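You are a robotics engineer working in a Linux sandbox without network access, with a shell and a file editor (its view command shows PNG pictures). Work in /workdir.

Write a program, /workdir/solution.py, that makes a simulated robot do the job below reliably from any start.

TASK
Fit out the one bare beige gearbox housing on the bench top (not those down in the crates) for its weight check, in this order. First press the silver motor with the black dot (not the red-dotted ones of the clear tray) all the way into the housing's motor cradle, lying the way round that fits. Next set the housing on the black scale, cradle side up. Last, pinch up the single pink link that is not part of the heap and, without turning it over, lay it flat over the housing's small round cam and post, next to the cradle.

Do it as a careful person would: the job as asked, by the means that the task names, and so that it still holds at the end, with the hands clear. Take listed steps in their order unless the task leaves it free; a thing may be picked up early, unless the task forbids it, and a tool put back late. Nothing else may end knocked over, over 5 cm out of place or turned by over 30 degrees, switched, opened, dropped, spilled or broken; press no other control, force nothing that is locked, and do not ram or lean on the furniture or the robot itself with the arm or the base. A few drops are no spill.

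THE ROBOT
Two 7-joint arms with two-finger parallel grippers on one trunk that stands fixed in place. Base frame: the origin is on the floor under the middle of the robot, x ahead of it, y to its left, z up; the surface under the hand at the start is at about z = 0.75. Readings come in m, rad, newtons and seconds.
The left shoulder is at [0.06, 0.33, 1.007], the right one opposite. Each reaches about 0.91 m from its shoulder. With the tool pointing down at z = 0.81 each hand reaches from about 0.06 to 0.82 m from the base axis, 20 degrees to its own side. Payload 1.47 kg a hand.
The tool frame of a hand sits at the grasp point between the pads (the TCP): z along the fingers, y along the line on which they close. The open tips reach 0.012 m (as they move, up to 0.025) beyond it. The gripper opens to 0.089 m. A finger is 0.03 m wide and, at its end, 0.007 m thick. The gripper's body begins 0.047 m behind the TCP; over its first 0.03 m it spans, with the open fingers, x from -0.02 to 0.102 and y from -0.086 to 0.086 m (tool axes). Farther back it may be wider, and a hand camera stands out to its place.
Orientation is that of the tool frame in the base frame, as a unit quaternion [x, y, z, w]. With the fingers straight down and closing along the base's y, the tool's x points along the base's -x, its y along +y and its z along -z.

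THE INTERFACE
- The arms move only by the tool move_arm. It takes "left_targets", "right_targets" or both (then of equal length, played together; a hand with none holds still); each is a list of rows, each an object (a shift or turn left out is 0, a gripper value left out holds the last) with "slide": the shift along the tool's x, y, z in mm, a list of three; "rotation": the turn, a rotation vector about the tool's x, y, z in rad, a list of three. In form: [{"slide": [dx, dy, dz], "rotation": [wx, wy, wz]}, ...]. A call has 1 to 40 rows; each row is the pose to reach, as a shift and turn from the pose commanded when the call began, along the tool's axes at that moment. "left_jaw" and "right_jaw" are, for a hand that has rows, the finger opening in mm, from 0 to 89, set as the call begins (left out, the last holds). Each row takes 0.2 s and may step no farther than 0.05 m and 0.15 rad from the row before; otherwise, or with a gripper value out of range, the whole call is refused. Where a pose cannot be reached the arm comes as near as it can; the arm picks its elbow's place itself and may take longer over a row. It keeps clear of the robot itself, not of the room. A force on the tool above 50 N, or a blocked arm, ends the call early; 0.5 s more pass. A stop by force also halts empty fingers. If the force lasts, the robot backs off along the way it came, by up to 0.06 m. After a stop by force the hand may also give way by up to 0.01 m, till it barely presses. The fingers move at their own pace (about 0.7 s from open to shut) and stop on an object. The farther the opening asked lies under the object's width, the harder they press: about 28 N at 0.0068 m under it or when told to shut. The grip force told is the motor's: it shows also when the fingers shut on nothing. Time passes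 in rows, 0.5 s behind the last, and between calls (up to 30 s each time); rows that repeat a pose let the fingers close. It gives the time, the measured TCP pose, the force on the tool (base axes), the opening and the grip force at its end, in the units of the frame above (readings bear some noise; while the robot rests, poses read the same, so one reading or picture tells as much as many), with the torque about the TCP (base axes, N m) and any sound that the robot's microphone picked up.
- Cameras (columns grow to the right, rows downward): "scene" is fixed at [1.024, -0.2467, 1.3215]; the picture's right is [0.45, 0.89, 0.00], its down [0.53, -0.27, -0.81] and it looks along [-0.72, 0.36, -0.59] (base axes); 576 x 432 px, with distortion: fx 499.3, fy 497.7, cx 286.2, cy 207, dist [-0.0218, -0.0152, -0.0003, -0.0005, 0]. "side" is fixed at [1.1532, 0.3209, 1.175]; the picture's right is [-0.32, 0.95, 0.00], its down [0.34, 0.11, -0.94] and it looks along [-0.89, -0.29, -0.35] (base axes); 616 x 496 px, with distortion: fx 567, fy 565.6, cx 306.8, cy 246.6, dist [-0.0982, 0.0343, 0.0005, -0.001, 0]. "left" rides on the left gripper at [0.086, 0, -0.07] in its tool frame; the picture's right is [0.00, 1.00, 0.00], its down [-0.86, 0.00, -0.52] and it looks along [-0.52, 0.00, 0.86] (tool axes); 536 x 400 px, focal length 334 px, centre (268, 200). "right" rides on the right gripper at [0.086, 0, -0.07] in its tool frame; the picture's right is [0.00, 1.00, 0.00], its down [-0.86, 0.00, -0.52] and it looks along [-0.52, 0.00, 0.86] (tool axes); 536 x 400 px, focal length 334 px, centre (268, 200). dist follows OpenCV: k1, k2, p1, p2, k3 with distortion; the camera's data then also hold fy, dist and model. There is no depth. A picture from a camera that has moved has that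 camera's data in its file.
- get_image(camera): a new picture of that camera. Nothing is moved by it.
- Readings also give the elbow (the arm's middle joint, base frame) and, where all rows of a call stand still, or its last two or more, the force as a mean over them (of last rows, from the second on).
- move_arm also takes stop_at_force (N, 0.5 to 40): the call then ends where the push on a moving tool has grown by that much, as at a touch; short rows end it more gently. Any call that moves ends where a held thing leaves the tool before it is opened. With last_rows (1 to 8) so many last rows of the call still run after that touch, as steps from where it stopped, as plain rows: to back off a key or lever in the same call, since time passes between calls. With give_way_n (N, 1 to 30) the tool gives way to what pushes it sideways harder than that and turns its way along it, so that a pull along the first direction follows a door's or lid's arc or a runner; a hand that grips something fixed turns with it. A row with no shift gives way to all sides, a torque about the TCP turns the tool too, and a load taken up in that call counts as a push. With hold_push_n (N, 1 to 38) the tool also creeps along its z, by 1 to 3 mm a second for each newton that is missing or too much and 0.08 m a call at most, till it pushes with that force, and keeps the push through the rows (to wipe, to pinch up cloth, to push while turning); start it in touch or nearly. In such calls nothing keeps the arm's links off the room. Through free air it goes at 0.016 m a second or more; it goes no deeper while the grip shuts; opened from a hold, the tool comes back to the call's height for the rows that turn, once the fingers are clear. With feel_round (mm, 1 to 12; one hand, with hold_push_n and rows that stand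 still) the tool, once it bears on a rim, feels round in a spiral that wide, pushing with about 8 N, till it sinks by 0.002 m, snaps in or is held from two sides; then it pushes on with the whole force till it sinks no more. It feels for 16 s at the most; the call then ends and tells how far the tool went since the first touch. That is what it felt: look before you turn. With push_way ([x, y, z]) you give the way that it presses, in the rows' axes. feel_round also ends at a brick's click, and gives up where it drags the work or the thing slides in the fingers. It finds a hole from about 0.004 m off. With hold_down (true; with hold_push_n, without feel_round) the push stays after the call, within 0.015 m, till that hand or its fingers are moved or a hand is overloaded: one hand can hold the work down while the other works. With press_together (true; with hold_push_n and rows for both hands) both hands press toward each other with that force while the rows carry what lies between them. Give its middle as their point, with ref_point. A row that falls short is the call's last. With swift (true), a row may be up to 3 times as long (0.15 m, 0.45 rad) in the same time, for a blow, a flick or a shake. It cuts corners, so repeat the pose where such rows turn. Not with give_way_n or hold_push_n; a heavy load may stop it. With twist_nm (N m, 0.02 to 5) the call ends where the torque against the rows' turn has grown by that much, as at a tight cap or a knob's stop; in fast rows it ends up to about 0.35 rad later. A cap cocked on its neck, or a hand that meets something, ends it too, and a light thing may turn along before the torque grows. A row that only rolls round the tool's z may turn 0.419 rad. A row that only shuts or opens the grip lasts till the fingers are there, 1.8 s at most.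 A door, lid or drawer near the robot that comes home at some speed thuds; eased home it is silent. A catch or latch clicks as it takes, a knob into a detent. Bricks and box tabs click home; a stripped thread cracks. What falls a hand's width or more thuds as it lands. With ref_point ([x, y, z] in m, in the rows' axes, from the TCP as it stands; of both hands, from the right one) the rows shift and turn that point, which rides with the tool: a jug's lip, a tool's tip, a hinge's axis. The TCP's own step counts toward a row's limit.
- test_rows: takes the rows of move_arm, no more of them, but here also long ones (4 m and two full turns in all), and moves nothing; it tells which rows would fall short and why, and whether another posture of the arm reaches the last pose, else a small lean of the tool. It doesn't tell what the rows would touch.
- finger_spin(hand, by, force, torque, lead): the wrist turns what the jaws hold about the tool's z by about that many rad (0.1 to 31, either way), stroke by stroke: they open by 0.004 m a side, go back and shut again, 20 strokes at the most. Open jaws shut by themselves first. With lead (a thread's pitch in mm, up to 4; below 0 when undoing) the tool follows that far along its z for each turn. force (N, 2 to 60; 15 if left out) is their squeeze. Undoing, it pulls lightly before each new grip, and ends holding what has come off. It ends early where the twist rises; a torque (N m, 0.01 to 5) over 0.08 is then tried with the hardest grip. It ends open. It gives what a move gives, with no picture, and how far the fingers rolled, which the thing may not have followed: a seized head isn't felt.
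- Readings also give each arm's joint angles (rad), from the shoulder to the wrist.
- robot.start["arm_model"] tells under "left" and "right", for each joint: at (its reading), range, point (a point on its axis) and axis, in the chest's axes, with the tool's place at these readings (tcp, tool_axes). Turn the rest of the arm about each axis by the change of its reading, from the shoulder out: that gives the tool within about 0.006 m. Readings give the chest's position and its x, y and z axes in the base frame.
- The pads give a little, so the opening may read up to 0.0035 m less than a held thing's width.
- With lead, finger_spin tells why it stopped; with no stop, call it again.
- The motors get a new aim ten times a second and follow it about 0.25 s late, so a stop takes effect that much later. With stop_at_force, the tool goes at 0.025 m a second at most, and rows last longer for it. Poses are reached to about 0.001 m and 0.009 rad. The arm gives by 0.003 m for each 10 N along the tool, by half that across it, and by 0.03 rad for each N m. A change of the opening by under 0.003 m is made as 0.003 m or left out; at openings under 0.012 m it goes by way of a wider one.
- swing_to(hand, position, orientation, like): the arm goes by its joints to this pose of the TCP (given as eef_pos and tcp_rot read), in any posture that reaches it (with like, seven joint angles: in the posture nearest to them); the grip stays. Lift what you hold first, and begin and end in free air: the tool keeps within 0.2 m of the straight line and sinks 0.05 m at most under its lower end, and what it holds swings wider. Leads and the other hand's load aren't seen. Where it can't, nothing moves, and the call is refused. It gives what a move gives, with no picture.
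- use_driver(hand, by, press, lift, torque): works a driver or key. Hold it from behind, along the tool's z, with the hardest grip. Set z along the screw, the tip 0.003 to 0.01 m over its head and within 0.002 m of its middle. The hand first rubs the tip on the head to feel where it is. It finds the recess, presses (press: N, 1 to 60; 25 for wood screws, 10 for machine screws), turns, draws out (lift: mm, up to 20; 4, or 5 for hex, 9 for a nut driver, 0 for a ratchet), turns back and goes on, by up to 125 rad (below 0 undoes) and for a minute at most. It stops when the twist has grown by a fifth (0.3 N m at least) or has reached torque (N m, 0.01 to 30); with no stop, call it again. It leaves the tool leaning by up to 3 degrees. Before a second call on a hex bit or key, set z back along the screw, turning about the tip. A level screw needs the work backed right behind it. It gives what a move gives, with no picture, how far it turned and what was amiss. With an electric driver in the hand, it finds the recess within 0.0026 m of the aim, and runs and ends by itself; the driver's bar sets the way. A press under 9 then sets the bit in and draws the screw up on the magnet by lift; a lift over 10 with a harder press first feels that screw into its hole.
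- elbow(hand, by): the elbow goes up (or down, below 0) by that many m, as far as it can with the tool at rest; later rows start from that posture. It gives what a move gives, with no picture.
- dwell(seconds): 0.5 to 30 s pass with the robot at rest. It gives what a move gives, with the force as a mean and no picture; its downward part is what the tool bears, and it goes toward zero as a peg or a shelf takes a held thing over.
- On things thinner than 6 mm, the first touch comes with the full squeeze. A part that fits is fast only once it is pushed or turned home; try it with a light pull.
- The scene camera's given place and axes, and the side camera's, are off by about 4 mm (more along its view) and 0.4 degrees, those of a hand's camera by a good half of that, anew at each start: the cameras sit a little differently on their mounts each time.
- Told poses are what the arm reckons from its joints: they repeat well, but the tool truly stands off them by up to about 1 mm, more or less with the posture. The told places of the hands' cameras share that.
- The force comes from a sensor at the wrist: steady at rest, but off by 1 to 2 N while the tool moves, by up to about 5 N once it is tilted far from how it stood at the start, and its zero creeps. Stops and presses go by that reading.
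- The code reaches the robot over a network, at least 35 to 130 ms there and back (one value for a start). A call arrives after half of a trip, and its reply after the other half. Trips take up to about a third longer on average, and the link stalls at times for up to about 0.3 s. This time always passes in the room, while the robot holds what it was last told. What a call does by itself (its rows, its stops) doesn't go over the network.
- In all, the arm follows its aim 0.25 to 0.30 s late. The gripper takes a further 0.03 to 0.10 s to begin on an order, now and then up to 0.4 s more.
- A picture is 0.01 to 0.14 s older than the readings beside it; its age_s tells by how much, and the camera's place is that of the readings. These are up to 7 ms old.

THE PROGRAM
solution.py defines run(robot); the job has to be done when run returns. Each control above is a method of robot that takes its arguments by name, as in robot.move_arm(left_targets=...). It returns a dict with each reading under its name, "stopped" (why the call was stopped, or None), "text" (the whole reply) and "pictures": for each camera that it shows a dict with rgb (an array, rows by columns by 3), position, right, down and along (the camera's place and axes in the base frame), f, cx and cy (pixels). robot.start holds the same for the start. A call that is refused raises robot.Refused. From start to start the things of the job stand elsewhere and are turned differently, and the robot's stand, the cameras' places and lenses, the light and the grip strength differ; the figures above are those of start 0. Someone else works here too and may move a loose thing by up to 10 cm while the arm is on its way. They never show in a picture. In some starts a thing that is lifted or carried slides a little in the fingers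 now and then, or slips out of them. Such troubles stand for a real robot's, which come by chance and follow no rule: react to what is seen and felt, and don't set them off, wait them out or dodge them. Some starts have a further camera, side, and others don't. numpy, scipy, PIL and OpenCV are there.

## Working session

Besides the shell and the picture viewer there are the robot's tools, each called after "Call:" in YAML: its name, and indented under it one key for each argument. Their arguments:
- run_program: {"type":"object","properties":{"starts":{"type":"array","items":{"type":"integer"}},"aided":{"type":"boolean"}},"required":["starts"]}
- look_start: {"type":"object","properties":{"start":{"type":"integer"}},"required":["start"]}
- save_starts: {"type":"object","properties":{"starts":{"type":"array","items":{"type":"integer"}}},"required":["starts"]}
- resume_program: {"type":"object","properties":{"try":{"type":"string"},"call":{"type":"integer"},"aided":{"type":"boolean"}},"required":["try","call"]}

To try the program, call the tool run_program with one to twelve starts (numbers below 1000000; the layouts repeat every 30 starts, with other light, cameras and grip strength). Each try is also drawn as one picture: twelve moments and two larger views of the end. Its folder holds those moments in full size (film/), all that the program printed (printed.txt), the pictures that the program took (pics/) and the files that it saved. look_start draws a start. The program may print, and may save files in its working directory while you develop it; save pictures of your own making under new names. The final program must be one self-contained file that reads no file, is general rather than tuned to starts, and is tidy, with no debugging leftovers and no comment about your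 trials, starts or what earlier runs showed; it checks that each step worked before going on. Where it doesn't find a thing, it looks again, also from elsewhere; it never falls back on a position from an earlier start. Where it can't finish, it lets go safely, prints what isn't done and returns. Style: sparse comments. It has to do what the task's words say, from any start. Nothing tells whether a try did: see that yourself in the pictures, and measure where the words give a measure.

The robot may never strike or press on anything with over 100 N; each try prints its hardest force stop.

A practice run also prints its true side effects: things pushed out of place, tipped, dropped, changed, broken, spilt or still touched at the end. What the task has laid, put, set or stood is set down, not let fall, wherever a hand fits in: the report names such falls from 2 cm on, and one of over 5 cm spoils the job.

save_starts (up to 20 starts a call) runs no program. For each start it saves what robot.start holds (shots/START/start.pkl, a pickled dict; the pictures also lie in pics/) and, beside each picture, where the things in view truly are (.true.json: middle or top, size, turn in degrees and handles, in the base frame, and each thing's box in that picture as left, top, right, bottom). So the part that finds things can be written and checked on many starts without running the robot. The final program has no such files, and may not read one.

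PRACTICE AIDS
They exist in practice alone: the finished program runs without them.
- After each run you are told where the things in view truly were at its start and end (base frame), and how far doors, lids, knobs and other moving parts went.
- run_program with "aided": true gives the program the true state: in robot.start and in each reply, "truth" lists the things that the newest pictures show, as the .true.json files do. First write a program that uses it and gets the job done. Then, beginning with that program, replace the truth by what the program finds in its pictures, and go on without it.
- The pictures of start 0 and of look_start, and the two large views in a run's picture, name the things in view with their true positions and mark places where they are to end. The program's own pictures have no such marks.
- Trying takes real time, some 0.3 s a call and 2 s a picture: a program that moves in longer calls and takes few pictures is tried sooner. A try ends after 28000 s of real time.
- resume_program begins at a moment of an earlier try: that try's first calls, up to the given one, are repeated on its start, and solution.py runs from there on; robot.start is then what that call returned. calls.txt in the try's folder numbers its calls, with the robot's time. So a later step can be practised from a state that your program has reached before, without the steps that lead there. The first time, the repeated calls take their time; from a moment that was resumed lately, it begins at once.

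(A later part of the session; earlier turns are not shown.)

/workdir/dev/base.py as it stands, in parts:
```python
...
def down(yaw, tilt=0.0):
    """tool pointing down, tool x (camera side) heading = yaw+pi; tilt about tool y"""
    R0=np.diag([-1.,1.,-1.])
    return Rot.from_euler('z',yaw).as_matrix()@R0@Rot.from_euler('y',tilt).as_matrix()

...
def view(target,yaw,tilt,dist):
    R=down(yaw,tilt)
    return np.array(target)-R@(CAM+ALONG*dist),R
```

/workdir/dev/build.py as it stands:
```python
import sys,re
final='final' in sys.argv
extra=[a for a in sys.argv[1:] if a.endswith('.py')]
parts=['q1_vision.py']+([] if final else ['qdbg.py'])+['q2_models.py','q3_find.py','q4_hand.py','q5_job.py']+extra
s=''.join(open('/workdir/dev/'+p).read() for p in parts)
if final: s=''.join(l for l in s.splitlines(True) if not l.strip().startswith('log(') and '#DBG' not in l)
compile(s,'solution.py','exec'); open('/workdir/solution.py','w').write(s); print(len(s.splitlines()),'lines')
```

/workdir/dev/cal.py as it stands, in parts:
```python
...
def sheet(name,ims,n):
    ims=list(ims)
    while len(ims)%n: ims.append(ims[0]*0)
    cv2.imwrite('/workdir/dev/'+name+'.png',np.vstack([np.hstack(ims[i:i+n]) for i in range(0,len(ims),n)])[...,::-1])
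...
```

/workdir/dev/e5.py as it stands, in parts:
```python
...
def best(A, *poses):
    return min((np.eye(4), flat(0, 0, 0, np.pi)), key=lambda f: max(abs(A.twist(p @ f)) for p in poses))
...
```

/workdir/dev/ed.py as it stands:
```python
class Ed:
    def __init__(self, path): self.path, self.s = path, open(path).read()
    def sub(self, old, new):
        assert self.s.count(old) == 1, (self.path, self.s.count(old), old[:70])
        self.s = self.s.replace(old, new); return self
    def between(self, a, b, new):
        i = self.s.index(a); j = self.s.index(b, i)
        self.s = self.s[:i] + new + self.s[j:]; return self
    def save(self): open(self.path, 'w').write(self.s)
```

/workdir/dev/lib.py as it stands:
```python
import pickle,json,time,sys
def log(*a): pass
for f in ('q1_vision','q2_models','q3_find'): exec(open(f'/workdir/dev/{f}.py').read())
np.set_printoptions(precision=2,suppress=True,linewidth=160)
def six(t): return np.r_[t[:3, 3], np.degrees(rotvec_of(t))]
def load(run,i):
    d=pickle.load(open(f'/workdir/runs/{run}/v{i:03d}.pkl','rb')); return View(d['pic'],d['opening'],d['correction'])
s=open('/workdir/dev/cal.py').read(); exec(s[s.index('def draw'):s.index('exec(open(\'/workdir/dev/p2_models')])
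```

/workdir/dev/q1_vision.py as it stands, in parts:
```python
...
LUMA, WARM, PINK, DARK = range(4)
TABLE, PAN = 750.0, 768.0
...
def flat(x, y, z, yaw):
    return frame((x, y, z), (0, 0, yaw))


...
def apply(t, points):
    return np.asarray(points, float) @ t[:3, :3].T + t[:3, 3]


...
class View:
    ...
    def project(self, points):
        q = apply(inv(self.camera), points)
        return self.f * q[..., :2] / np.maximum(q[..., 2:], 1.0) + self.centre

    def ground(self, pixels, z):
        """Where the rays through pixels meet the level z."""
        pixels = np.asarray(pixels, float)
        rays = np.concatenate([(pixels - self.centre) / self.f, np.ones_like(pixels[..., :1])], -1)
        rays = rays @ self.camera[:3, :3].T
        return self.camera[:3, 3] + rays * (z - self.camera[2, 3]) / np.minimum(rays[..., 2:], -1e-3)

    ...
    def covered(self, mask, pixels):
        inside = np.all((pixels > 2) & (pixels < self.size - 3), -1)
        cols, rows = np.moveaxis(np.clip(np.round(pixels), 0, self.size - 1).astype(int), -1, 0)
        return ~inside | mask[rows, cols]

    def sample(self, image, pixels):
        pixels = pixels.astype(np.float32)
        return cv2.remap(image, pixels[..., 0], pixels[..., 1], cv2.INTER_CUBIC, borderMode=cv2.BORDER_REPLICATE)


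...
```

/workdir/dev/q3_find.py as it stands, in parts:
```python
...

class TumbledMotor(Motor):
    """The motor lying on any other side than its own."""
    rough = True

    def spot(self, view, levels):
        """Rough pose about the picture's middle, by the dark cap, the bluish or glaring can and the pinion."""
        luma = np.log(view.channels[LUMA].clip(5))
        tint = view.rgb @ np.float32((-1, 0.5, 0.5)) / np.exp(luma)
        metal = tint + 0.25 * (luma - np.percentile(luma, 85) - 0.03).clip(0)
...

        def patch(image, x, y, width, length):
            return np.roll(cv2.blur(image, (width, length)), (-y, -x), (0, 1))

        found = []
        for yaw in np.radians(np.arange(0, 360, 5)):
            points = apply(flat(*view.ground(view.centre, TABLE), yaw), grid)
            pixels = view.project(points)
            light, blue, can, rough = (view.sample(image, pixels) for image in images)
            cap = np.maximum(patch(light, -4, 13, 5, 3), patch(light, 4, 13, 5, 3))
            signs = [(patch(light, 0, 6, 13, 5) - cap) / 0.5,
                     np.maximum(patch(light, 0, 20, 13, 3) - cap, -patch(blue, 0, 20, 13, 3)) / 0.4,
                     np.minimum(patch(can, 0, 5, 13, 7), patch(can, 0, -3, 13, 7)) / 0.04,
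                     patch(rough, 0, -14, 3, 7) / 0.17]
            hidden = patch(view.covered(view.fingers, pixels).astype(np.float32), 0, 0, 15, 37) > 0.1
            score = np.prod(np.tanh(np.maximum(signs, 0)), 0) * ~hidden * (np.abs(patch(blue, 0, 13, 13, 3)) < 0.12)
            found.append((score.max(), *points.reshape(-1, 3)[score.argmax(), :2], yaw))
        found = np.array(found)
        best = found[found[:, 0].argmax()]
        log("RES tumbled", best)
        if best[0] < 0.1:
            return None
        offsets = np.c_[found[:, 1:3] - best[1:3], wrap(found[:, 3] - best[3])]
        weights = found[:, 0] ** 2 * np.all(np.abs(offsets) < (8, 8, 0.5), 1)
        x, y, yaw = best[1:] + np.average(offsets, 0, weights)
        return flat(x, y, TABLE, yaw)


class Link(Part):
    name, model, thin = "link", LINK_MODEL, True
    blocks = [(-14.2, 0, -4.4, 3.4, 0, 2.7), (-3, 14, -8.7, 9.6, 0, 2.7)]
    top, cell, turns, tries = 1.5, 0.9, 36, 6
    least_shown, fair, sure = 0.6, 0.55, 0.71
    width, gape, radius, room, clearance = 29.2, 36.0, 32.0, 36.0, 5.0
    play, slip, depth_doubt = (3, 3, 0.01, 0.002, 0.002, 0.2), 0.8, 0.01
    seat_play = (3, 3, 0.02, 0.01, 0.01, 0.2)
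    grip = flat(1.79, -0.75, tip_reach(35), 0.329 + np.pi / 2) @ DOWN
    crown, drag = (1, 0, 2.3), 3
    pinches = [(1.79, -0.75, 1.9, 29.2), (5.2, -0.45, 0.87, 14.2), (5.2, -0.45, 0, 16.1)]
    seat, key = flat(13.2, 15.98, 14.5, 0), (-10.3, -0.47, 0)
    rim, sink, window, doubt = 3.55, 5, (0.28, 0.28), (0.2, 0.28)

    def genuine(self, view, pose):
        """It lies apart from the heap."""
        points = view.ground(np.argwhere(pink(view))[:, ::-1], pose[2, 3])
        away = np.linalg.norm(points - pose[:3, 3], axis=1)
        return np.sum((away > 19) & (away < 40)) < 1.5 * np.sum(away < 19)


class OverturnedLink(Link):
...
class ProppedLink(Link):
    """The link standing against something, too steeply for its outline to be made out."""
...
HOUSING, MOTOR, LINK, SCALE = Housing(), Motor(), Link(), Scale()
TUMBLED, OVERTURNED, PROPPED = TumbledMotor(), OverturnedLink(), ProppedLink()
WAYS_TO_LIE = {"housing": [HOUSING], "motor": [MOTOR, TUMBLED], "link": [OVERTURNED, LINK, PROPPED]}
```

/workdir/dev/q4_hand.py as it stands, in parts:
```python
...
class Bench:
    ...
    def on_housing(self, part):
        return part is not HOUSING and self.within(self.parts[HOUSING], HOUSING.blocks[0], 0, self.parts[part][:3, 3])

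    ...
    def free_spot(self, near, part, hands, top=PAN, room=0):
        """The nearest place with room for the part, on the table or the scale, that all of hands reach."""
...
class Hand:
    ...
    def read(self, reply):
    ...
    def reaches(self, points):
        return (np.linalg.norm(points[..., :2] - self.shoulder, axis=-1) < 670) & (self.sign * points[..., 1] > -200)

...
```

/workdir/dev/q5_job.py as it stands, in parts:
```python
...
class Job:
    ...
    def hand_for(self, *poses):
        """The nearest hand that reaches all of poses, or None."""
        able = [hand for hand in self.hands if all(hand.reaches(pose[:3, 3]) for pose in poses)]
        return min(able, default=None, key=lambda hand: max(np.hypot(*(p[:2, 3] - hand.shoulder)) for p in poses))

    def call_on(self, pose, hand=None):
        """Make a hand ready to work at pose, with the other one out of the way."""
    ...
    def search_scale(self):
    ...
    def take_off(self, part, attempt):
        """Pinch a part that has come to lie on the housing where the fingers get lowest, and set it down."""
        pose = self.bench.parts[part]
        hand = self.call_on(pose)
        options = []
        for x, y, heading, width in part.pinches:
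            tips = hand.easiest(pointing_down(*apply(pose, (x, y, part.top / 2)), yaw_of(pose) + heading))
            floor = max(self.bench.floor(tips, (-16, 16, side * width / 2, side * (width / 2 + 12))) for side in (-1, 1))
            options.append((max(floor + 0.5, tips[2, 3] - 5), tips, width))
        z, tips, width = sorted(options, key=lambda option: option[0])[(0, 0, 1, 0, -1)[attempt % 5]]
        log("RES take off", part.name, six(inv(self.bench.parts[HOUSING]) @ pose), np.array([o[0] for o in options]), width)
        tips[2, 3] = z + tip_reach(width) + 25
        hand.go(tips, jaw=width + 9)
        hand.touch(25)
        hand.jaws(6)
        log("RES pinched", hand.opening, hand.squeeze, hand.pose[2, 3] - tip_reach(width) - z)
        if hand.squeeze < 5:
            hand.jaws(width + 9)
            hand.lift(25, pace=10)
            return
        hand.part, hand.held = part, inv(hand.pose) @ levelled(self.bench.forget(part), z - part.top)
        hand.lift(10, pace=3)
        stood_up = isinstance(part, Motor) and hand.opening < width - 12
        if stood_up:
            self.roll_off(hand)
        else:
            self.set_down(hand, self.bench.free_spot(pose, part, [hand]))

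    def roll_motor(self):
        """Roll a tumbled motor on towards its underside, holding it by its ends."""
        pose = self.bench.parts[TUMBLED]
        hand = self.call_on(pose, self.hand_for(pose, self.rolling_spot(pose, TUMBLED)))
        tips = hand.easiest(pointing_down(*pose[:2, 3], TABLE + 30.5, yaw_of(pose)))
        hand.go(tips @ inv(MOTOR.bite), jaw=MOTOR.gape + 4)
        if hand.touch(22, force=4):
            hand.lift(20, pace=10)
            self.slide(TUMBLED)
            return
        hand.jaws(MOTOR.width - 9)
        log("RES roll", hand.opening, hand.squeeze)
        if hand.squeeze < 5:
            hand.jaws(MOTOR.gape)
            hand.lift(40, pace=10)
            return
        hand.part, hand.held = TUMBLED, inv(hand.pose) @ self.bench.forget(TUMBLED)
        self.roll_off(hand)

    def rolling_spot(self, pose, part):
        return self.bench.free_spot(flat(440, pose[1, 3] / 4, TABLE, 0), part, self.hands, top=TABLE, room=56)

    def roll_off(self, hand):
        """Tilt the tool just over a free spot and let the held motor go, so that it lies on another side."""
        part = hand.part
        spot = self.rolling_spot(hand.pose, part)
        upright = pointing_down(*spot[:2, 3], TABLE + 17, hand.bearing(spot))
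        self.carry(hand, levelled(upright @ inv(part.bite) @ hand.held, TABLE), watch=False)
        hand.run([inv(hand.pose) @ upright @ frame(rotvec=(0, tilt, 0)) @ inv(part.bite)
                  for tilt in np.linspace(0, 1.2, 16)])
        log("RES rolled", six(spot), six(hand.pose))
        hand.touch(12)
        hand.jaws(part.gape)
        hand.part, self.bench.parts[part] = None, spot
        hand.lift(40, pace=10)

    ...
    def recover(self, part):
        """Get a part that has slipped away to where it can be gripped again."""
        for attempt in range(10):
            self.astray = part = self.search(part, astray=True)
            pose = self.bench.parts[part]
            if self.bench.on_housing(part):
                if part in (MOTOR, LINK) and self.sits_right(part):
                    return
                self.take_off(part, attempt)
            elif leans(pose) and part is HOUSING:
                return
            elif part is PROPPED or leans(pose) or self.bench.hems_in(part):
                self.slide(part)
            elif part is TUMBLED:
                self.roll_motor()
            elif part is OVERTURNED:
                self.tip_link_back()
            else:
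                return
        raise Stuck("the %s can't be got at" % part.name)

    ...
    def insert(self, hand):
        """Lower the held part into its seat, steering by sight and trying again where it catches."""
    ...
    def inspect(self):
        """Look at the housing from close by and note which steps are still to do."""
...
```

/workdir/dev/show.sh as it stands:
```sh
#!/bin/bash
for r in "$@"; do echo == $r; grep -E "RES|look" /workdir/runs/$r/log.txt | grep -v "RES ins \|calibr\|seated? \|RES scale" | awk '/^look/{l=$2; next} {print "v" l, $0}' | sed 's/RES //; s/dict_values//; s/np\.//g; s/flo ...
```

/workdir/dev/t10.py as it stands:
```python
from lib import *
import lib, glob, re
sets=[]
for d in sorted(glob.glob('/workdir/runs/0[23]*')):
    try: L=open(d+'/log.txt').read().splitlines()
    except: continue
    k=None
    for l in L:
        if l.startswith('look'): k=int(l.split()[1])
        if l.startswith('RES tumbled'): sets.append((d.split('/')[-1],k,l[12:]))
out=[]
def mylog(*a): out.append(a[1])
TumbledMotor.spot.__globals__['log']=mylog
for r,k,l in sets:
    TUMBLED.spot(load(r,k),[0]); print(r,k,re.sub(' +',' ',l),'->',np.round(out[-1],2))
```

View /workdir/dev/a.png

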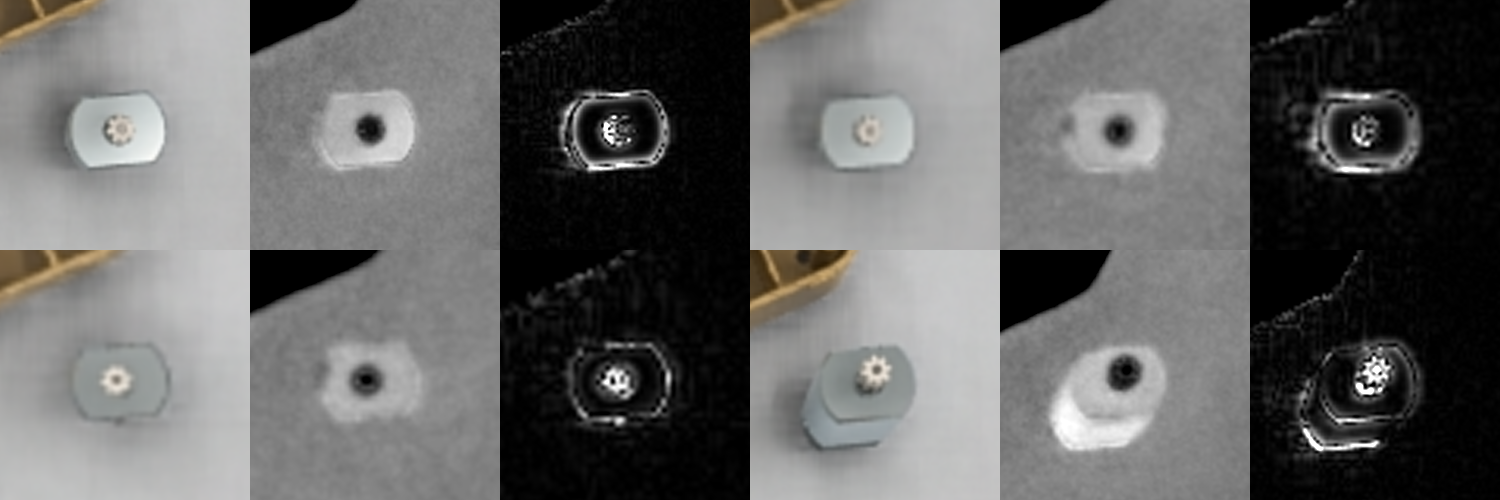

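```bash
cd /workdir/dev; mkdir -p old3; cp q*.py old3/; cat > /tmp/e.py <<'E'
import sys; sys.path.insert(0,'/workdir/dev')
from ed import Ed
e=Ed('/workdir/dev/q3_find.py')
s=open('/workdir/dev/q3_find.py').read()
a=s.index('class TumbledMotor'); b=s.index('        found = np.array(found)')
s=s[:a]+'''def patch(image, x, y, width, length):
    """For each cell of image, the mean over a rectangle at that offset from it."""
    return np.roll(cv2.blur(image, (width, length)), (-y, -x), (0, 1))


class TumbledMotor(Motor):
    """The motor lying on any other side than its own."""
    rough, shown_at = True, 12

    def signs(self, light, blue, can, busy):
        """The dark cap, the bluish or glaring can and the pinion's teeth, in a row."""
        cap = np.maximum(patch(light, -4, 13, 5, 3), patch(light, 4, 13, 5, 3))
        return [(patch(light, 0, 6, 13, 5) - cap) / 0.5 * (np.abs(patch(blue, 0, 13, 13, 3)) < 0.12),
                np.maximum(patch(light, 0, 20, 13, 3) - cap, -patch(blue, 0, 20, 13, 3)) / 0.4,
                np.minimum(patch(can, 0, 5, 13, 7), patch(can, 0, -3, 13, 7)) / 0.04,
                patch(busy, 0, -14, 3, 7) / 0.17]

    def spot(self, view, levels):
        """Rough pose about the picture's middle, where all of its signs show."""
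        luma = np.log(view.channels[LUMA].clip(5))
        tint = view.rgb @ np.float32((-1, 0.5, 0.5)) / np.exp(luma)
        metal = tint + 0.25 * (luma - np.percentile(luma, 85) - 0.03).clip(0)
        images = (luma, tint, metal, np.abs(luma - cv2.GaussianBlur(luma, (0, 0), 2)) * (tint > -0.14))
        grid = np.stack(np.meshgrid(*[np.arange(-90.0, 90)] * 2, self.shown_at), -1)[:, :, 0]
        found = []
        for yaw in np.radians(np.arange(0, 360, 5)):
            points = apply(flat(*view.ground(view.centre, TABLE), yaw), grid)
            pixels = view.project(points)
            signs = self.signs(*(view.sample(image, pixels) for image in images))
            hidden = patch(view.covered(view.fingers, pixels).astype(np.float32), 0, 0, 15, 37) > 0.1
            score = np.prod(np.tanh(np.maximum(signs, 0)), 0) * ~hidden
            found.append((score.max(), *points.reshape(-1, 3)[score.argmax(), :2], yaw))
'''+s[b:]
s=s.replace('''class Link(Part):''','''class StandingMotor(TumbledMotor):
    """The motor standing on its end cap."""
    shown_at, pinches = 31, [(0, 0, 0, 20), (0, 0, np.pi / 2, 15)]

    def signs(self, light, blue, can, busy):
        """The cream pinion amid the can's bluish, oblong end."""
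        ends = np.minimum(patch(can, 0, 7, 9, 5), patch(can, 0, -7, 9, 5))
        sides = np.minimum(patch(can, 6, 0, 3, 13), patch(can, -6, 0, 3, 13))
        beside = np.minimum(patch(can, 10, 0, 3, 13), patch(can, -10, 0, 3, 13))
        return [np.minimum(ends, sides) / 0.03, (ends - beside) / 0.03,
                -patch(blue, 0, 0, 3, 3) / 0.05 * (patch(blue, 0, 0, 3, 3) > -0.2), patch(busy, 0, 0, 7, 7) / 0.1]


class Link(Part):''')
s=s.replace('''TUMBLED, OVERTURNED, PROPPED = TumbledMotor(), OverturnedLink(), ProppedLink()''','''STANDING, TUMBLED, OVERTURNED, PROPPED = StandingMotor(), TumbledMotor(), OverturnedLink(), ProppedLink()''')
s=s.replace('[MOTOR, TUMBLED]','[MOTOR, STANDING, TUMBLED]')
s=s.replace('log("RES tumbled", best)','log("RES tumbled", best, type(self).__name__)')
open('/workdir/dev/q3_find.py','w').write(s)
E
python /tmp/e.py; sed -i "s/TUMBLED.spot(load(r,k),\[0\]); print(r,k,re.sub(' +',' ',l),'->',np.round(out\[-1\],2))/v=load(r,k); TUMBLED.spot(v,[0]); STANDING.spot(v,[0]); print(r,k,re.sub(' +',' ',l)[:6],'->',np.round(out[-2],2),np.round(out[-1],2))/" t10.py; time python t10.py | cut -c1-120
```

```text
027_start15 14 [ 0.28 -> [  0.49 364.39 122.64   1.48] [  0.   338.71 138.94   3.05]
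027_start15 15 [ 0.21 -> [  0.45 371.76 125.73   1.31] [  0.   337.   123.25   2.97]
027_start15 16 [ 0.01 -> [  0.24 372.72 124.51   1.13] [  0.   348.74 147.67   2.62]
027_start15 17 [ 0.01 -> [  0.15 372.34 123.28   1.05] [  0.07 266.79 120.84   1.92]
027_start15 18 [ 0.01 -> [  0.16 370.22 122.87   1.13] [  0.   359.97 162.94   2.53]
027_start15 19 [ 0.14 -> [  0.33 371.93 124.49   1.31] [  0.   337.41 134.78   2.88]
027_start15 20 [ 0.02 -> [  0.23 375.64 124.48   1.05] [  0.   339.56 127.14   2.71]
027_start15 21 [ 0.01 -> [  0.33 374.8  123.38   1.05] [  0.04 266.86 119.26   1.92]
027_start15 22 [ 0.01 -> [  0.05 375.13 123.76   1.05] [  0.   355.9  152.6    2.44]
027_start15 23 [ 0.15 -> [  0.34 376.65 123.74   1.4 ] [  0.   438.51 145.48   2.79]
027_start15 24 [ 0. 3 -> [  0.08 376.3  122.73   1.05] [  0.   275.21 119.19   1.75]
027_start15 25 [ 0. 4 -> [  0.07 375.93 122.11   1.22] [  0.02 265.01  87.88   5.59]
027_start15 26 [ 0.01 -> [  0.   338.91 139.16   4.36] [  0.   343.73 125.85   0.  ]
027_start15 27 [ 0.1  -> [  0.25 377.07 123.03   1.4 ] [  0.   437.3  144.26   5.93]
027_start15 28 [ 0. 4 -> [  0.1  378.99 123.22   1.05] [  0.   273.93 122.18   4.8 ]
027_start15 29 [ 0. 3 -> [  0.09 378.68 122.33   1.31] [  0.02 268.11 117.69   2.01]
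027_start15 30 [ 0.01 -> [  0.   346.38 148.31   4.1 ] [  0.   350.07 139.62   2.53]
027_start15 31 [ 0.16 -> [  0.36 379.4  123.05   1.4 ] [  0.   435.78 144.29   5.93]
027_start15 32 [ 0. 4 -> [  0.09 384.13 126.19   1.31] [  0.   290.68  56.79   2.79]
027_start15 33 [ 0. 3 -> [  0.01 273.1  144.82   2.09] [  0.   272.01  96.52   5.41]
027_start15 34 [ 0.01 -> [  0.   352.08 150.14   4.19] [  0.   350.3  124.02   3.05]
027_start15 35 [ 0.29 -> [  0.4  385.43 125.76   1.48] [  0.   349.34 138.05   2.36]
027_start15 36 [ 0.01 -> [  0.08 384.22 126.14   1.4 ] [  0.   317.78  54.01   2.44]
027_start15 37 [ 0. 3 -> [  0.05 383.65 126.16   1.31] [  0.01 269.94 194.14   1.75]
027_start15 38 [ 0.01 -> [  0.   353.03 151.65   4.19] [  0.   357.36 147.26   2.09]
027_start15 39 [ 0.36 -> [  0.48 385.12 126.13   1.48] [  0.   321.61 189.92   4.36]
027_start15 40 [ 0.01 -> [  0.11 389.34 128.45   1.31] [  0.   278.15 188.72   1.66]
027_start15 41 [ 0. 4 -> [  0.01 386.14 128.94   4.45] [  0.02 269.07  89.37   5.67]
027_start15 42 [ 0.01 -> [  0.   366.21 164.47   3.84] [  0.   364.37 152.3    2.44]
027_start15 43 [ 0.46 -> [  0.43 389.03 127.65   1.4 ] [  0.   310.54  25.61   3.05]
027_start15 44 [ 0. 3 -> [  0.03 389.03 128.92   1.31] [  0.   277.65  92.95   2.44]
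027_start15 45 [ 0. 3 -> [  0.15 388.56 128.45   1.22] [  0.01 276.5  106.     2.62]
027_start15 46 [ 0.01 -> [  0.   352.01 150.79   4.19] [  0.   367.41 154.39   2.44]
027_start15 47 [ 0. 3 -> [  0.01 469.44  10.71   1.83] [  0.   466.76  17.48   3.84]
027_start15 48 [ 0. 3 -> [  0.05 382.87 174.65   2.88] [  0.   498.64 210.33   2.01]
027_start15 49 [ 0.46 -> [  0.48 388.95 128.11   1.4 ] [  0.   350.68 137.89   2.79]
028_start16 16 [ 0.05 -> [  0.02 275.87 128.27   4.36] [  0.03 221.92  89.58   5.15]
028_start16 17 [ 0.08 -> [  0.03 279.18 126.88   1.4 ] [  0.01 217.56  84.28   5.5 ]
028_start16 18 [ 0.01 -> [  0.   461.72 248.28   0.26] [  0.   353.63 141.68   1.22]
028_start16 21 [ 0.07 -> [  0.21 329.4  208.38   0.87] [  0.02 324.45 216.95   1.4 ]
028_start16 22 [ 0.06 -> [  0.2  328.83 207.7    0.87] [  0.01 325.28 219.72   0.  ]
028_start16 23 [ 0.17 -> [  0.06 329.37 209.89   1.48] [  0.1  327.67 215.09   2.97]
031_start16 14 [ 0.23 -> [  0.29 281.36 121.91   0.87] [  0.06 221.59  86.1    2.01]
031_start16 15 [ 0. 2 -> [  0.04 281.28 128.33   5.24] [  0.02 221.17  86.18   5.5 ]
031_start16 16 [ 0. 3 -> [  0.06 281.14 128.38   5.24] [  0.08 285.75 130.06   2.27]
031_start16 17 [ 0. 4 -> [  0.   460.92 246.25   0.26] [  0.09 286.06 130.7    5.67]
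031_start16 18 [ 0.01 -> [  0.01 329.95 214.33   5.5 ] [  0.   353.71 -14.75   2.53]
031_start16 19 [ 0.01 -> [  0.01 340.64 -29.01   1.05] [  0.   410.55 -39.18   2.53]
031_start16 20 [ 0. 3 -> [  0.   336.21 373.92   0.7 ] [  0.   463.91 401.38   4.45]
031_start16 21 [ 0. 4 -> [  0.   640.48  -3.52   1.75] [  0.   662.64  44.99   3.84]
031_start16 22 [ 0.01 -> [  0.01 371.52 175.35   0.09] [  0.   427.17 198.28   2.44]
031_start16 23 [ 0. 2 -> [  0.   258.06 312.94   0.09] [  0.   242.72 278.51   2.01]
031_start16 24 [ 0.08 -> [  0.08 224.17 -43.27   2.18] [  0.   234.17 -37.93   5.41]
031_start16 25 [ 0. 3 -> [  0.   385.8  187.97   3.05] [  0.   332.01 277.78   5.32]
031_start16 26 [ 0.05 -> [  0.05 373.88 -28.12   0.96] [  0.02 367.   -37.95   2.53]
031_start16 27 [ 0. 4 -> [  0.   480.37 176.96   0.09] [  0.01 693.46 108.73   0.87]
031_start16 28 [ 0. 2 -> [  0.   271.17 400.79   0.26] [  0.   266.02 404.58   4.97]
031_start16 29 [ 0.01 -> [  0.01 496.81 331.65   0.09] [  0.   600.37 146.13   1.05]
031_start16 30 [ 0.01 -> [   0.01  619.86 -271.69    3.23] [   0.    479.03 -187.31    2.88]
031_start16 31 [ 0. 3 -> [  0.   365.17 469.49   0.17] [  0.   347.17 457.46   4.97]
031_start16 32 [ 0.07 -> [  0.2  657.37 -39.82   4.45] [  0.06 667.56 -38.19   4.01]
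031_start16 33 [ 0. 2 -> [   0.    242.02 -146.23    0.09] [   0.    237.98 -160.75    1.83]
031_start16 34 [ 0. 4 -> [   0.    478.17 -109.57    0.52] [   0.    474.17 -177.54    0.09]
031_start16 35 [ 0.04 -> [   0.04  633.47 -263.87    4.1 ] [   0.    687.8  -193.26    2.53]
032_start15 14 [ 0.46 -> [  0.46 343.59  74.08   0.87] [  0.01 246.04  77.61   5.59]
032_start15 15 [ 0.51 -> [  0.6  435.09   0.22   2.53] [  0.05 432.71  -6.66   2.53]
032_start16 14 [ 0.1  -> [  0.1  281.03 125.45   1.57] [  0.01 218.94  76.8    2.44]
032_start16 15 [ 0.01 -> [  0.01 281.6  125.28   1.4 ] [  0.02 217.52  84.53   5.32]
032_start16 16 [ 0. 4 -> [  0.   460.42 247.25   0.26] [  0.   442.63 228.47   0.7 ]
032_start16 17 [ 0.11 -> [  0.11 281.75 126.23   1.66] [  0.   224.84  71.26   5.59]
032_start16 18 [ 0.28 -> [  0.62 440.84  23.34   4.1 ] [  0.09 440.41  20.22   1.83]
032_start16 19 [ 0.25 -> [  0.54 446.8   -1.88   2.79] [  0.12 444.93   1.46   1.92]
036_start65 22 [ 0.04 -> [  0.21 453.13 158.52   2.53] [  0.11 447.68 156.93   0.7 ]
036_start65 23 [ 0.03 -> [  0.22 452.53 156.98   2.53] [  0.11 448.51 155.88   0.7 ]
036_start65 24 [ 0.08 -> [  0.27 452.68 157.28   2.53] [  0.13 447.   153.31   0.7 ]
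036_start65 25 [ 0.03 -> [  0.03 456.59 138.86   4.71] [  0.   475.71  19.31   2.27]
036_start65 26 [ 0. 4 -> [  0.   483.39 407.6    0.  ] [  0.   489.44 396.81   1.4 ]
036_start65 27 [ 0.21 -> [  0.21 454.94 156.91   2.53] [  0.01 446.18 140.77   0.7 ]
036_start65 28 [ 0.31 -> [  0.45 444.2  157.73   5.41] [  0.03 444.72 152.31   0.09]
036_start65 29 [ 0.31 -> [  0.44 447.63 164.47   2.53] [  0.04 447.8  156.55   0.17]
036_start65 30 [ 0.37 -> [  0.52 442.31 165.25   5.41] [  0.04 444.21 159.39   2.44]
036_start65 31 [ 0.36 -> [  0.5  448.76 171.07   5.41] [  0.05 447.23 162.19   0.09]
036_start65 32 [ 0.31 -> [  0.46 442.82 169.1    5.5 ] [  0.03 443.86 163.18   2.01]
036_start65 33 [ 0.32 -> [  0.47 449.86 174.47   5.5 ] [  0.04 447.05 166.19   0.17]
036_start65 34 [ 0.29 -> [  0.47 443.92 173.11   5.41] [  0.06 443.32 165.6    0.26]
036_start65 35 [ 0.29 -> [  0.45 449.68 178.06   2.53] [  0.06 449.01 170.29   0.35]
036_start65 36 [ 0.37 -> [  0.48 443.89 177.1    5.41] [  0.01 431.6  168.5    0.61]
037_start70 23 [ 0.03 -> [  0.03 374.33 165.57   1.48] [  0.41 374.11 164.63   1.66]
037_start70 24 [ 0.01 -> [  0.01 373.49 163.65   1.31] [  0.26 373.76 164.73   1.66]
037_start70 25 [ 0. 3 -> [  0.   372.87 172.92   0.61] [  0.34 374.6  164.69   1.75]
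037_start70 26 [ 0.09 -> [  0.09 372.06 166.51   2.36] [  0.45 373.68 163.99   2.01]
037_start70 27 [ 0. 3 -> [  0.   329.79 407.99   0.09] [  0.   494.29 332.91   0.52]
037_start70 28 [ 0.02 -> [  0.02 655.74  73.65   5.59] [  0.   479.82 -19.15   0.17]
037_start70 29 [ 0.33 -> [  0.33 376.58 167.58   3.32] [  0.31 373.65 164.31   1.48]
037_start71 20 [ 0.52 -> [  0.52 432.19 204.95   0.26] [  0.   400.31 254.38   0.26]
037_start71 21 [ 0.54 -> [  0.54 409.02 179.62   0.35] [  0.   407.34 189.8    2.09]
037_start71 22 [ 0.65 -> [  0.65 439.98  44.05   5.85] [  0.28 442.93  44.48   2.79]
037_start71 23 [ 0.63 -> [  0.63 435.63  17.37   4.89] [  0.33 435.62   7.61   0.79]
037_start71 24 [ 0.54 -> [  0.54 440.89   1.91   0.52] [  0.08 442.97   0.95   0.17]
real	1m3.936s
user	1m3.838s
sys	0m0.139s
```

```bash
cd /workdir/dev; cat > /tmp/e.py <<'E'
import sys; sys.path.insert(0,'/workdir/dev')
from ed import Ed
Ed('/workdir/dev/q3_find.py').sub('rough, shown_at = True, 12','rough, shown_at, sure = True, 12, 0.1').sub('if best[0] < 0.1:','if best[0] < self.sure:').sub('shown_at, pinches = 31, [(0, 0, 0, 20), (0, 0, np.pi / 2, 15)]','shown_at, sure = 31, 0.18\n    pinches = [(0, 0, 0, 20), (0, 0, np.pi / 2, 15)]').sub('[MOTOR, STANDING, TUMBLED]','[MOTOR, TUMBLED, STANDING]').sub('STANDING, TUMBLED, OVERTURNED, PROPPED = StandingMotor(), TumbledMotor(),','TUMBLED, STANDING, OVERTURNED, PROPPED = TumbledMotor(), StandingMotor(),').save()
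Ed('/workdir/dev/q5_job.py').sub('''        stood_up = isinstance(part, Motor) and hand.opening < width - 12
        if stood_up:''','''        if part is STANDING or isinstance(part, Motor) and hand.opening < width - 12:''').sub('''"""Pinch a part that has come to lie on the housing where the fingers get lowest, and set it down."""''','''"""Pinch a part that stands on end or lies on the housing where the fingers get lowest, and lay it down."""''').sub('''            if self.bench.on_housing(part):
                if part in''','''            if part is STANDING or self.bench.on_housing(part):
                if part in''').save()
E
python /tmp/e.py; cat > x6.py <<'E'

_work = Job.work
def work(self):
    self.search_scale(); self.inspect(); self.bench.parts[MOTOR] = flat(380, 160, TABLE, 0); self.astray = MOTOR; _work(self)
Job.work = work
E
python build.py x6.py; grep -n "" /workdir/runs/037_start70/calls.txt | sed -n 60,90p | cut -c1-150; grep -n "look 2[123]" /workdir/runs/037_start70/log.txt
```

```text
1443 lines
60:60 88.7 s get_image
61:61 91.7 s move_arm
62:62 93.4 s move_arm
63:63 94.8 s move_arm
64:64 94.8 s get_image
65:65 95.8 s move_arm
66:66 97.0 s move_arm
67:67 98.4 s move_arm
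68:68 98.4 s get_image
69:69 100.1 s move_arm
70:70 101.7 s move_arm
71:71 101.7 s get_image
72:72 103.4 s move_arm
73:73 103.5 s get_image
74:74 104.9 s move_arm
75:75 105.8 s move_arm
76:76 107.6 s move_arm
77:77 108.7 s move_arm
78:78 108.8 s get_image
79:79 112.9 s move_arm
80:80 112.9 s get_image
81:81 117.7 s move_arm
82:82 117.7 s get_image
83:83 123.1 s move_arm
84:84 123.1 s get_image
85:85 128.2 s move_arm
86:86 128.2 s get_image
87:87 134.3 s move_arm
88:88 134.3 s get_image
89:89 140.9 s move_arm
90:90 141.0 s get_image
110:look 21 left
113:look 22 left
120:look 23 left
```

Call:
resume_program:
  try: "037_start70"
  call: 80

```text
start 70: the program ran to its end; ended at 578 s after 291 calls; force stops 0; side effects: none; picture: runs/038_start70/film.png
truly, at the start (base frame, m): bare housing middle [0.314, 0.194, 0.761], turned -66.0 degrees; parts scale pan top [0.577, -0.07, 0.768], turned 90.0 degrees; crank link middle [0.439, 0.04, 0.752], turned -23.0 degrees; cam and post top [0.334, 0.187, 0.765], turned -66.0 degrees; parts scale middle [0.595, -0.07, 0.759], turned 90.0 degrees; black-dotted motor middle [0.443, 0.08, 0.757], turned 90.0 degrees; parts scale tare button middle [0.681, -0.015, 0.769], slid to -0.0 (shut 0.0, open 0.002); reject dish middle [0.54, 0.135, 0.762], turned 90.0 degrees; rubber stamp middle [0.65, -0.22, 0.789], turned -180.0 degrees; marker pen middle [0.61, 0.13, 0.759], turned 102.0 degrees; ink pad middle [0.575, -0.325, 0.758], turned 90.0 degrees; contact arm middle [0.806, -0.1, 0.826], turned to 100.0 degrees (shut -4.0, open 100.0); piece counter middle [0.75, 0.015, 0.759], turned 90.0 degrees; toy motor middle [0.727, 0.107, 0.772], turned 92.0 degrees; count key middle [0.768, 0.006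, 0.768], slid to -0.0 (shut 0.0, open 0.002); zero key middle [0.768, 0.03, 0.768], slid to -0.0 (shut 0.0, open 0.002)
truly, at the end (base frame, m): bare housing middle [0.579, -0.069, 0.779], turned -180.0 degrees; parts scale pan top [0.577, -0.07, 0.768], turned 90.0 degrees; crank link middle [0.565, -0.086, 0.785], turned -180.0 degrees; cam and post top [0.564, -0.085, 0.783], turned -180.0 degrees; black-dotted motor middle [0.594, -0.105, 0.777], turned -180.0 degrees; parts scale middle [0.595, -0.07, 0.759], turned 90.0 degrees; parts scale tare button middle [0.681, -0.015, 0.769], slid to -0.0 (shut 0.0, open 0.002); rubber stamp middle [0.65, -0.22, 0.789], turned -180.0 degrees; piece counter middle [0.75, 0.015, 0.759], turned 90.0 degrees; count key middle [0.768, 0.006, 0.768], slid to -0.0 (shut 0.0, open 0.002); marker pen middle [0.61, 0.13, 0.759], turned 102.0 degrees; reject dish middle [0.54, 0.135, 0.762], turned 90.0 degrees; zero key middle [0.768, 0.03, 0.768], slid to -0.0 (shut 0.0, open 0.002); toy motor middle [0.727, 0.107, 0.772], turned 92.0 degrees; toy motor middle [0.726, 0.132, 0.772], turned 93.0 degrees; toy motor middle [0.77, 0.108, 0.772], turned 92.0 degrees
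truly, parts that move: parts scale tare button slides from 0 (shut) to 2 (open) mm: -0 at the start, -0 to -0 on the way, -0 at the end; contact arm turns from -4 (shut) to 100 (open) degrees: 100 at the start, 100 to 100 on the way, 100 at the end; count key slides from 0 (shut) to 2 (open) mm: -0 at the start, -0 to -0 on the way, -0 at the end; zero key slides from 0 (shut) to 2 (open) mm: -0 at the start, -0 to -0 on the way, -0 at the end
Trying again: the link shifted in the fingers
```

```bash
cd /workdir/dev; ./show.sh 038_start70
```

```text
== 038_start70
v6 found Housing [314.75 193.09 750. 0. 0. -66.33] 0.01
v7 inspect [314.75 193.69 749.64 -0.01 -0.01 -66.29] ([False, False_, False])
v9 tumbled [ 0.01 373.99 165.74 1.57] TumbledMotor
v9 tumbled [ 0.4 373.61 164.42 1.66] StandingMotor
v9 found StandingMotor [373.94 164.65 750. 0. 0. 96.13] 0.00
v9 take off motor [ 50.27 42.95 0.56 0.05 -0.04 162.5 ] [752.5 752.5] 20
v9 pinched 20.00 27.40 -0.90
v9 rolled [439. 106. 750. 0. 0. 0.] [425.7 113.6 783.7 139.04 -38.25 79.83]
v9 unwound left [419.7 330.1 969.8 179.89 -0.18 0.18] [-0. -0.37 0. 2.4 0. 1.11 -0. ]
v10 tumbled [ 0.6 429.69 104.95 4.63] TumbledMotor
v10 found TumbledMotor [ 429.04 104.27 750. -0. -0. -102.35] 0.00
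v10 roll 36.80 22.50
v10 rolled [423. -26. 750. 0. 0. 0.] [409.7 -13.7 786.3 122.11 -49.58 83.22]
v10 unwound left [419.5 330. 969.9 179.77 0.36 0.36] [ 0.01 -0.38 -0.01 2.4 0. 1.11 0. ]
v11 tumbled [ 0.27 420.9 -23.13 5.24] TumbledMotor
v11 found TumbledMotor [420.69 -22.79 750. 0. 0. -53.42] 0.00
v11 roll 36.80 24.80
v11 rolled [423. -22. 750. 0. 0. 0.] [ 408.3 -34. 781.4 -124.34 -45.78 -85.14]
v11 unwound right [ 420. -330.3 970.3 -179.89 0.18 -0. ] [ 0.01 -0.37 -0.01 2.4 -0. 1.11 0. ]
v12 tumbled [ 0.32 416.79 -27.26 0.44] TumbledMotor
v12 found TumbledMotor [417.2 -27.14 750. 0. 0. 27.59] 0.00
v12 roll 36.80 23.50
v12 rolled [423. -22. 750. 0. 0. 0.] [ 408.7 -33.6 780.3 -124.31 -46.09 -85.28]
v12 unwound right [ 419.4 -329.9 969.9 -179.89 0.18 -0.18] [ 0. -0.37 -0. 2.4 0. 1.11 0. ]
v13 tumbled [ 0.45 425.42 -20.85 3.75] TumbledMotor
v13 found TumbledMotor [ 425.07 -20.18 750. -0. -0. -138.71] 0.00
v13 roll 36.80 22.60
v13 rolled [427. -26. 750. 0. 0. 0.] [ 413. -36.8 781.2 -124.94 -45.24 -85.66]
v13 unwound right [ 420. -330.6 970. -179.88 -0. -0.54] [ 0. -0.38 -0. 2.4 0. 1.11 -0. ]
v14 tumbled [ 0.28 426.47 -26.8 4.01] TumbledMotor
v14 found TumbledMotor [ 426.45 -27.79 750. -0. -0. -136.44] 0.00
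v14 roll 36.80 24.60
v14 rolled [423. -22. 750. 0. 0. 0.] [ 409.5 -34. 779.4 -124.62 -45.99 -85.06]
v14 unwound right [ 420.1 -330. 970.4 179.88 -0.36 0.18] [ 0.01 -0.37 -0. 2.4 -0. 1.11 0.01]
v15 found Motor [ 422.5 -22.3 750. -0. -0. -143.07] 0.00
v16 inspect [313.71 194.08 749.28 0.04 -0.03 -66.55] ([False, False_, False])
v18 picked motor 36.40 22.40 [ 0.01 -0.19 -1.01 0. 0.01 0.33] 0.99
v28 inspect [314.27 194.42 749.52 0.04 -0.03 -66.48] ([False, False_, False])
v30 inspect [313.05 193.96 749.54 0.03 -0.02 -66.22] ([True_, False_, False])
v33 picked housing 52.00 23.50 [-0.07 0.51 -1.09 -0.11 0.04 -0.1 ] 0.81
v39 inspect [575.46 -69.8 768.45 -0. 0.05 179.49] ([True_, True, False])
v40 found Link [439.55 39.66 750. 0. 0. -23.11] 0.00
v42 picked link 29.20 25.90 [ 0.45 0.1 -0. 0.01 0. -0.51] 0.87
v45 TROUBLE the link shifted in the fingers
v46 inspect [575.43 -69.87 768.54 0.02 0.11 179.53] ([True_, True, False])
v48 picked link 29.20 22.10 [ 0.41 0.19 0. 0. -0.01 -0.38] 0.78
v71 inspect [577.58 -68.82 768.4 0.01 0.02 179.65] ([True_, True, True_])
```

```bash
cd /workdir/dev; cat > r7.py <<'E'
from lib import *
# r7.py run: pictures of each found motor, in the base frame
import re
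ims=[]
for run in sys.argv[1:]:
    k=0; prev=False
    for l in open(f'/workdir/runs/{run}/log.txt'):
        if l.startswith('look'): k=int(l.split()[1])
        m=re.match(r'RES found (\w*Motor) \[\s*(\S+)\s+(\S+)',l)
        if m and (m[1]!='Motor' or prev):
            v=load(run,k); x,y=float(m[2]),float(m[3]); h=28
            g=np.stack(np.meshgrid(x+np.linspace(-h,h,200),y-np.linspace(-h,h,200),760),-1)[:,:,0]
            im=(255*(v.sample(v.rgb,v.project(g)).clip(0,255)/255)**.8).astype(np.uint8); cv2.putText(im,run[9:]+':'+str(k),(5,15),0,.5,(255,255,0),1); ims.append(im)
        if m: prev=m[1]!='Motor'
sheet('a',ims,7)
E
python r7.py 038_start70 037_start71 032_start15 032_start16
```

```text
(no output)
```

View /workdir/dev/a.png

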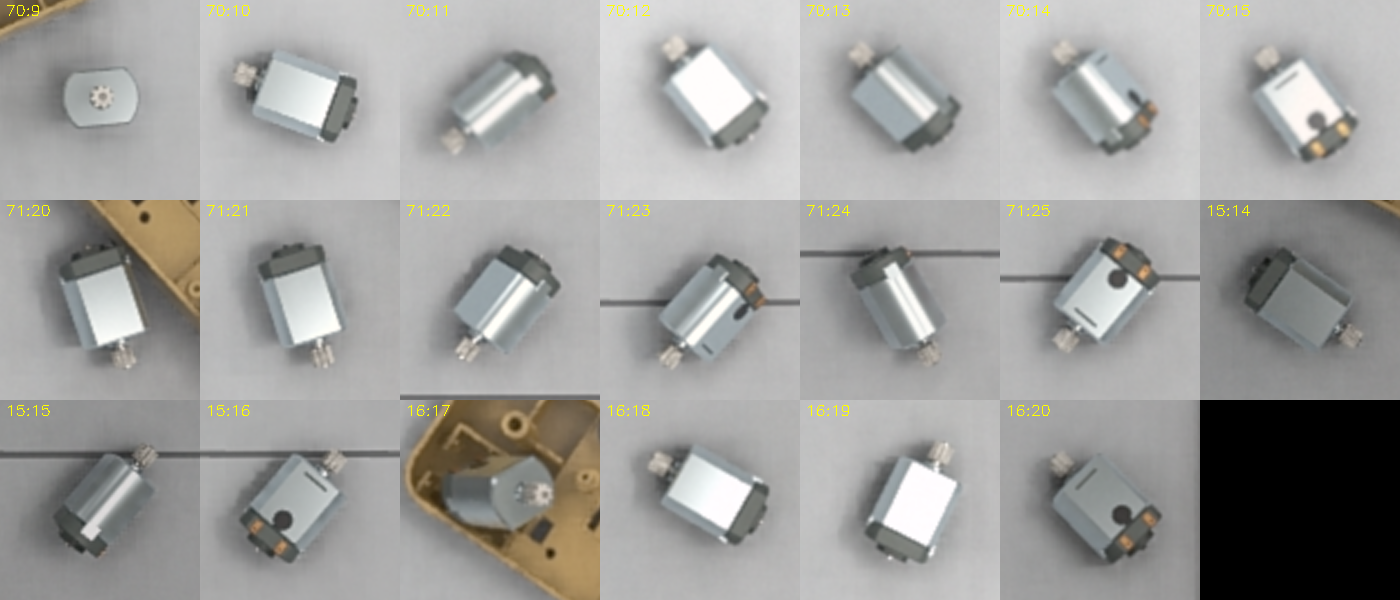

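```bash
cd /workdir/dev; cat > /tmp/e.py <<'E'
import sys; sys.path.insert(0,'/workdir/dev')
from ed import Ed
Ed('/workdir/dev/q5_job.py').sub('''        hand = self.call_on(pose, self.hand_for(pose, self.rolling_spot(pose, TUMBLED)))
''','''        # Keeping to one hand keeps the rolls going the same way round.
        hand = self.call_on(pose, next((hand for hand in self.hands if hand.reaches(pose[:3, 3])), None))
''').sub('''    def rolling_spot(self, pose, part):
        return self.bench.free_spot(flat(440, pose[1, 3] / 4, TABLE, 0), part, self.hands, top=TABLE, room=56)

''','').sub('''spot = self.rolling_spot(hand.pose, part)''','''spot = self.bench.free_spot(flat(440, hand.pose[1, 3] / 4, TABLE, 0), part, self.hands, top=TABLE, room=56)''').save()
E
python /tmp/e.py; python build.py
```

```text
1436 lines
```

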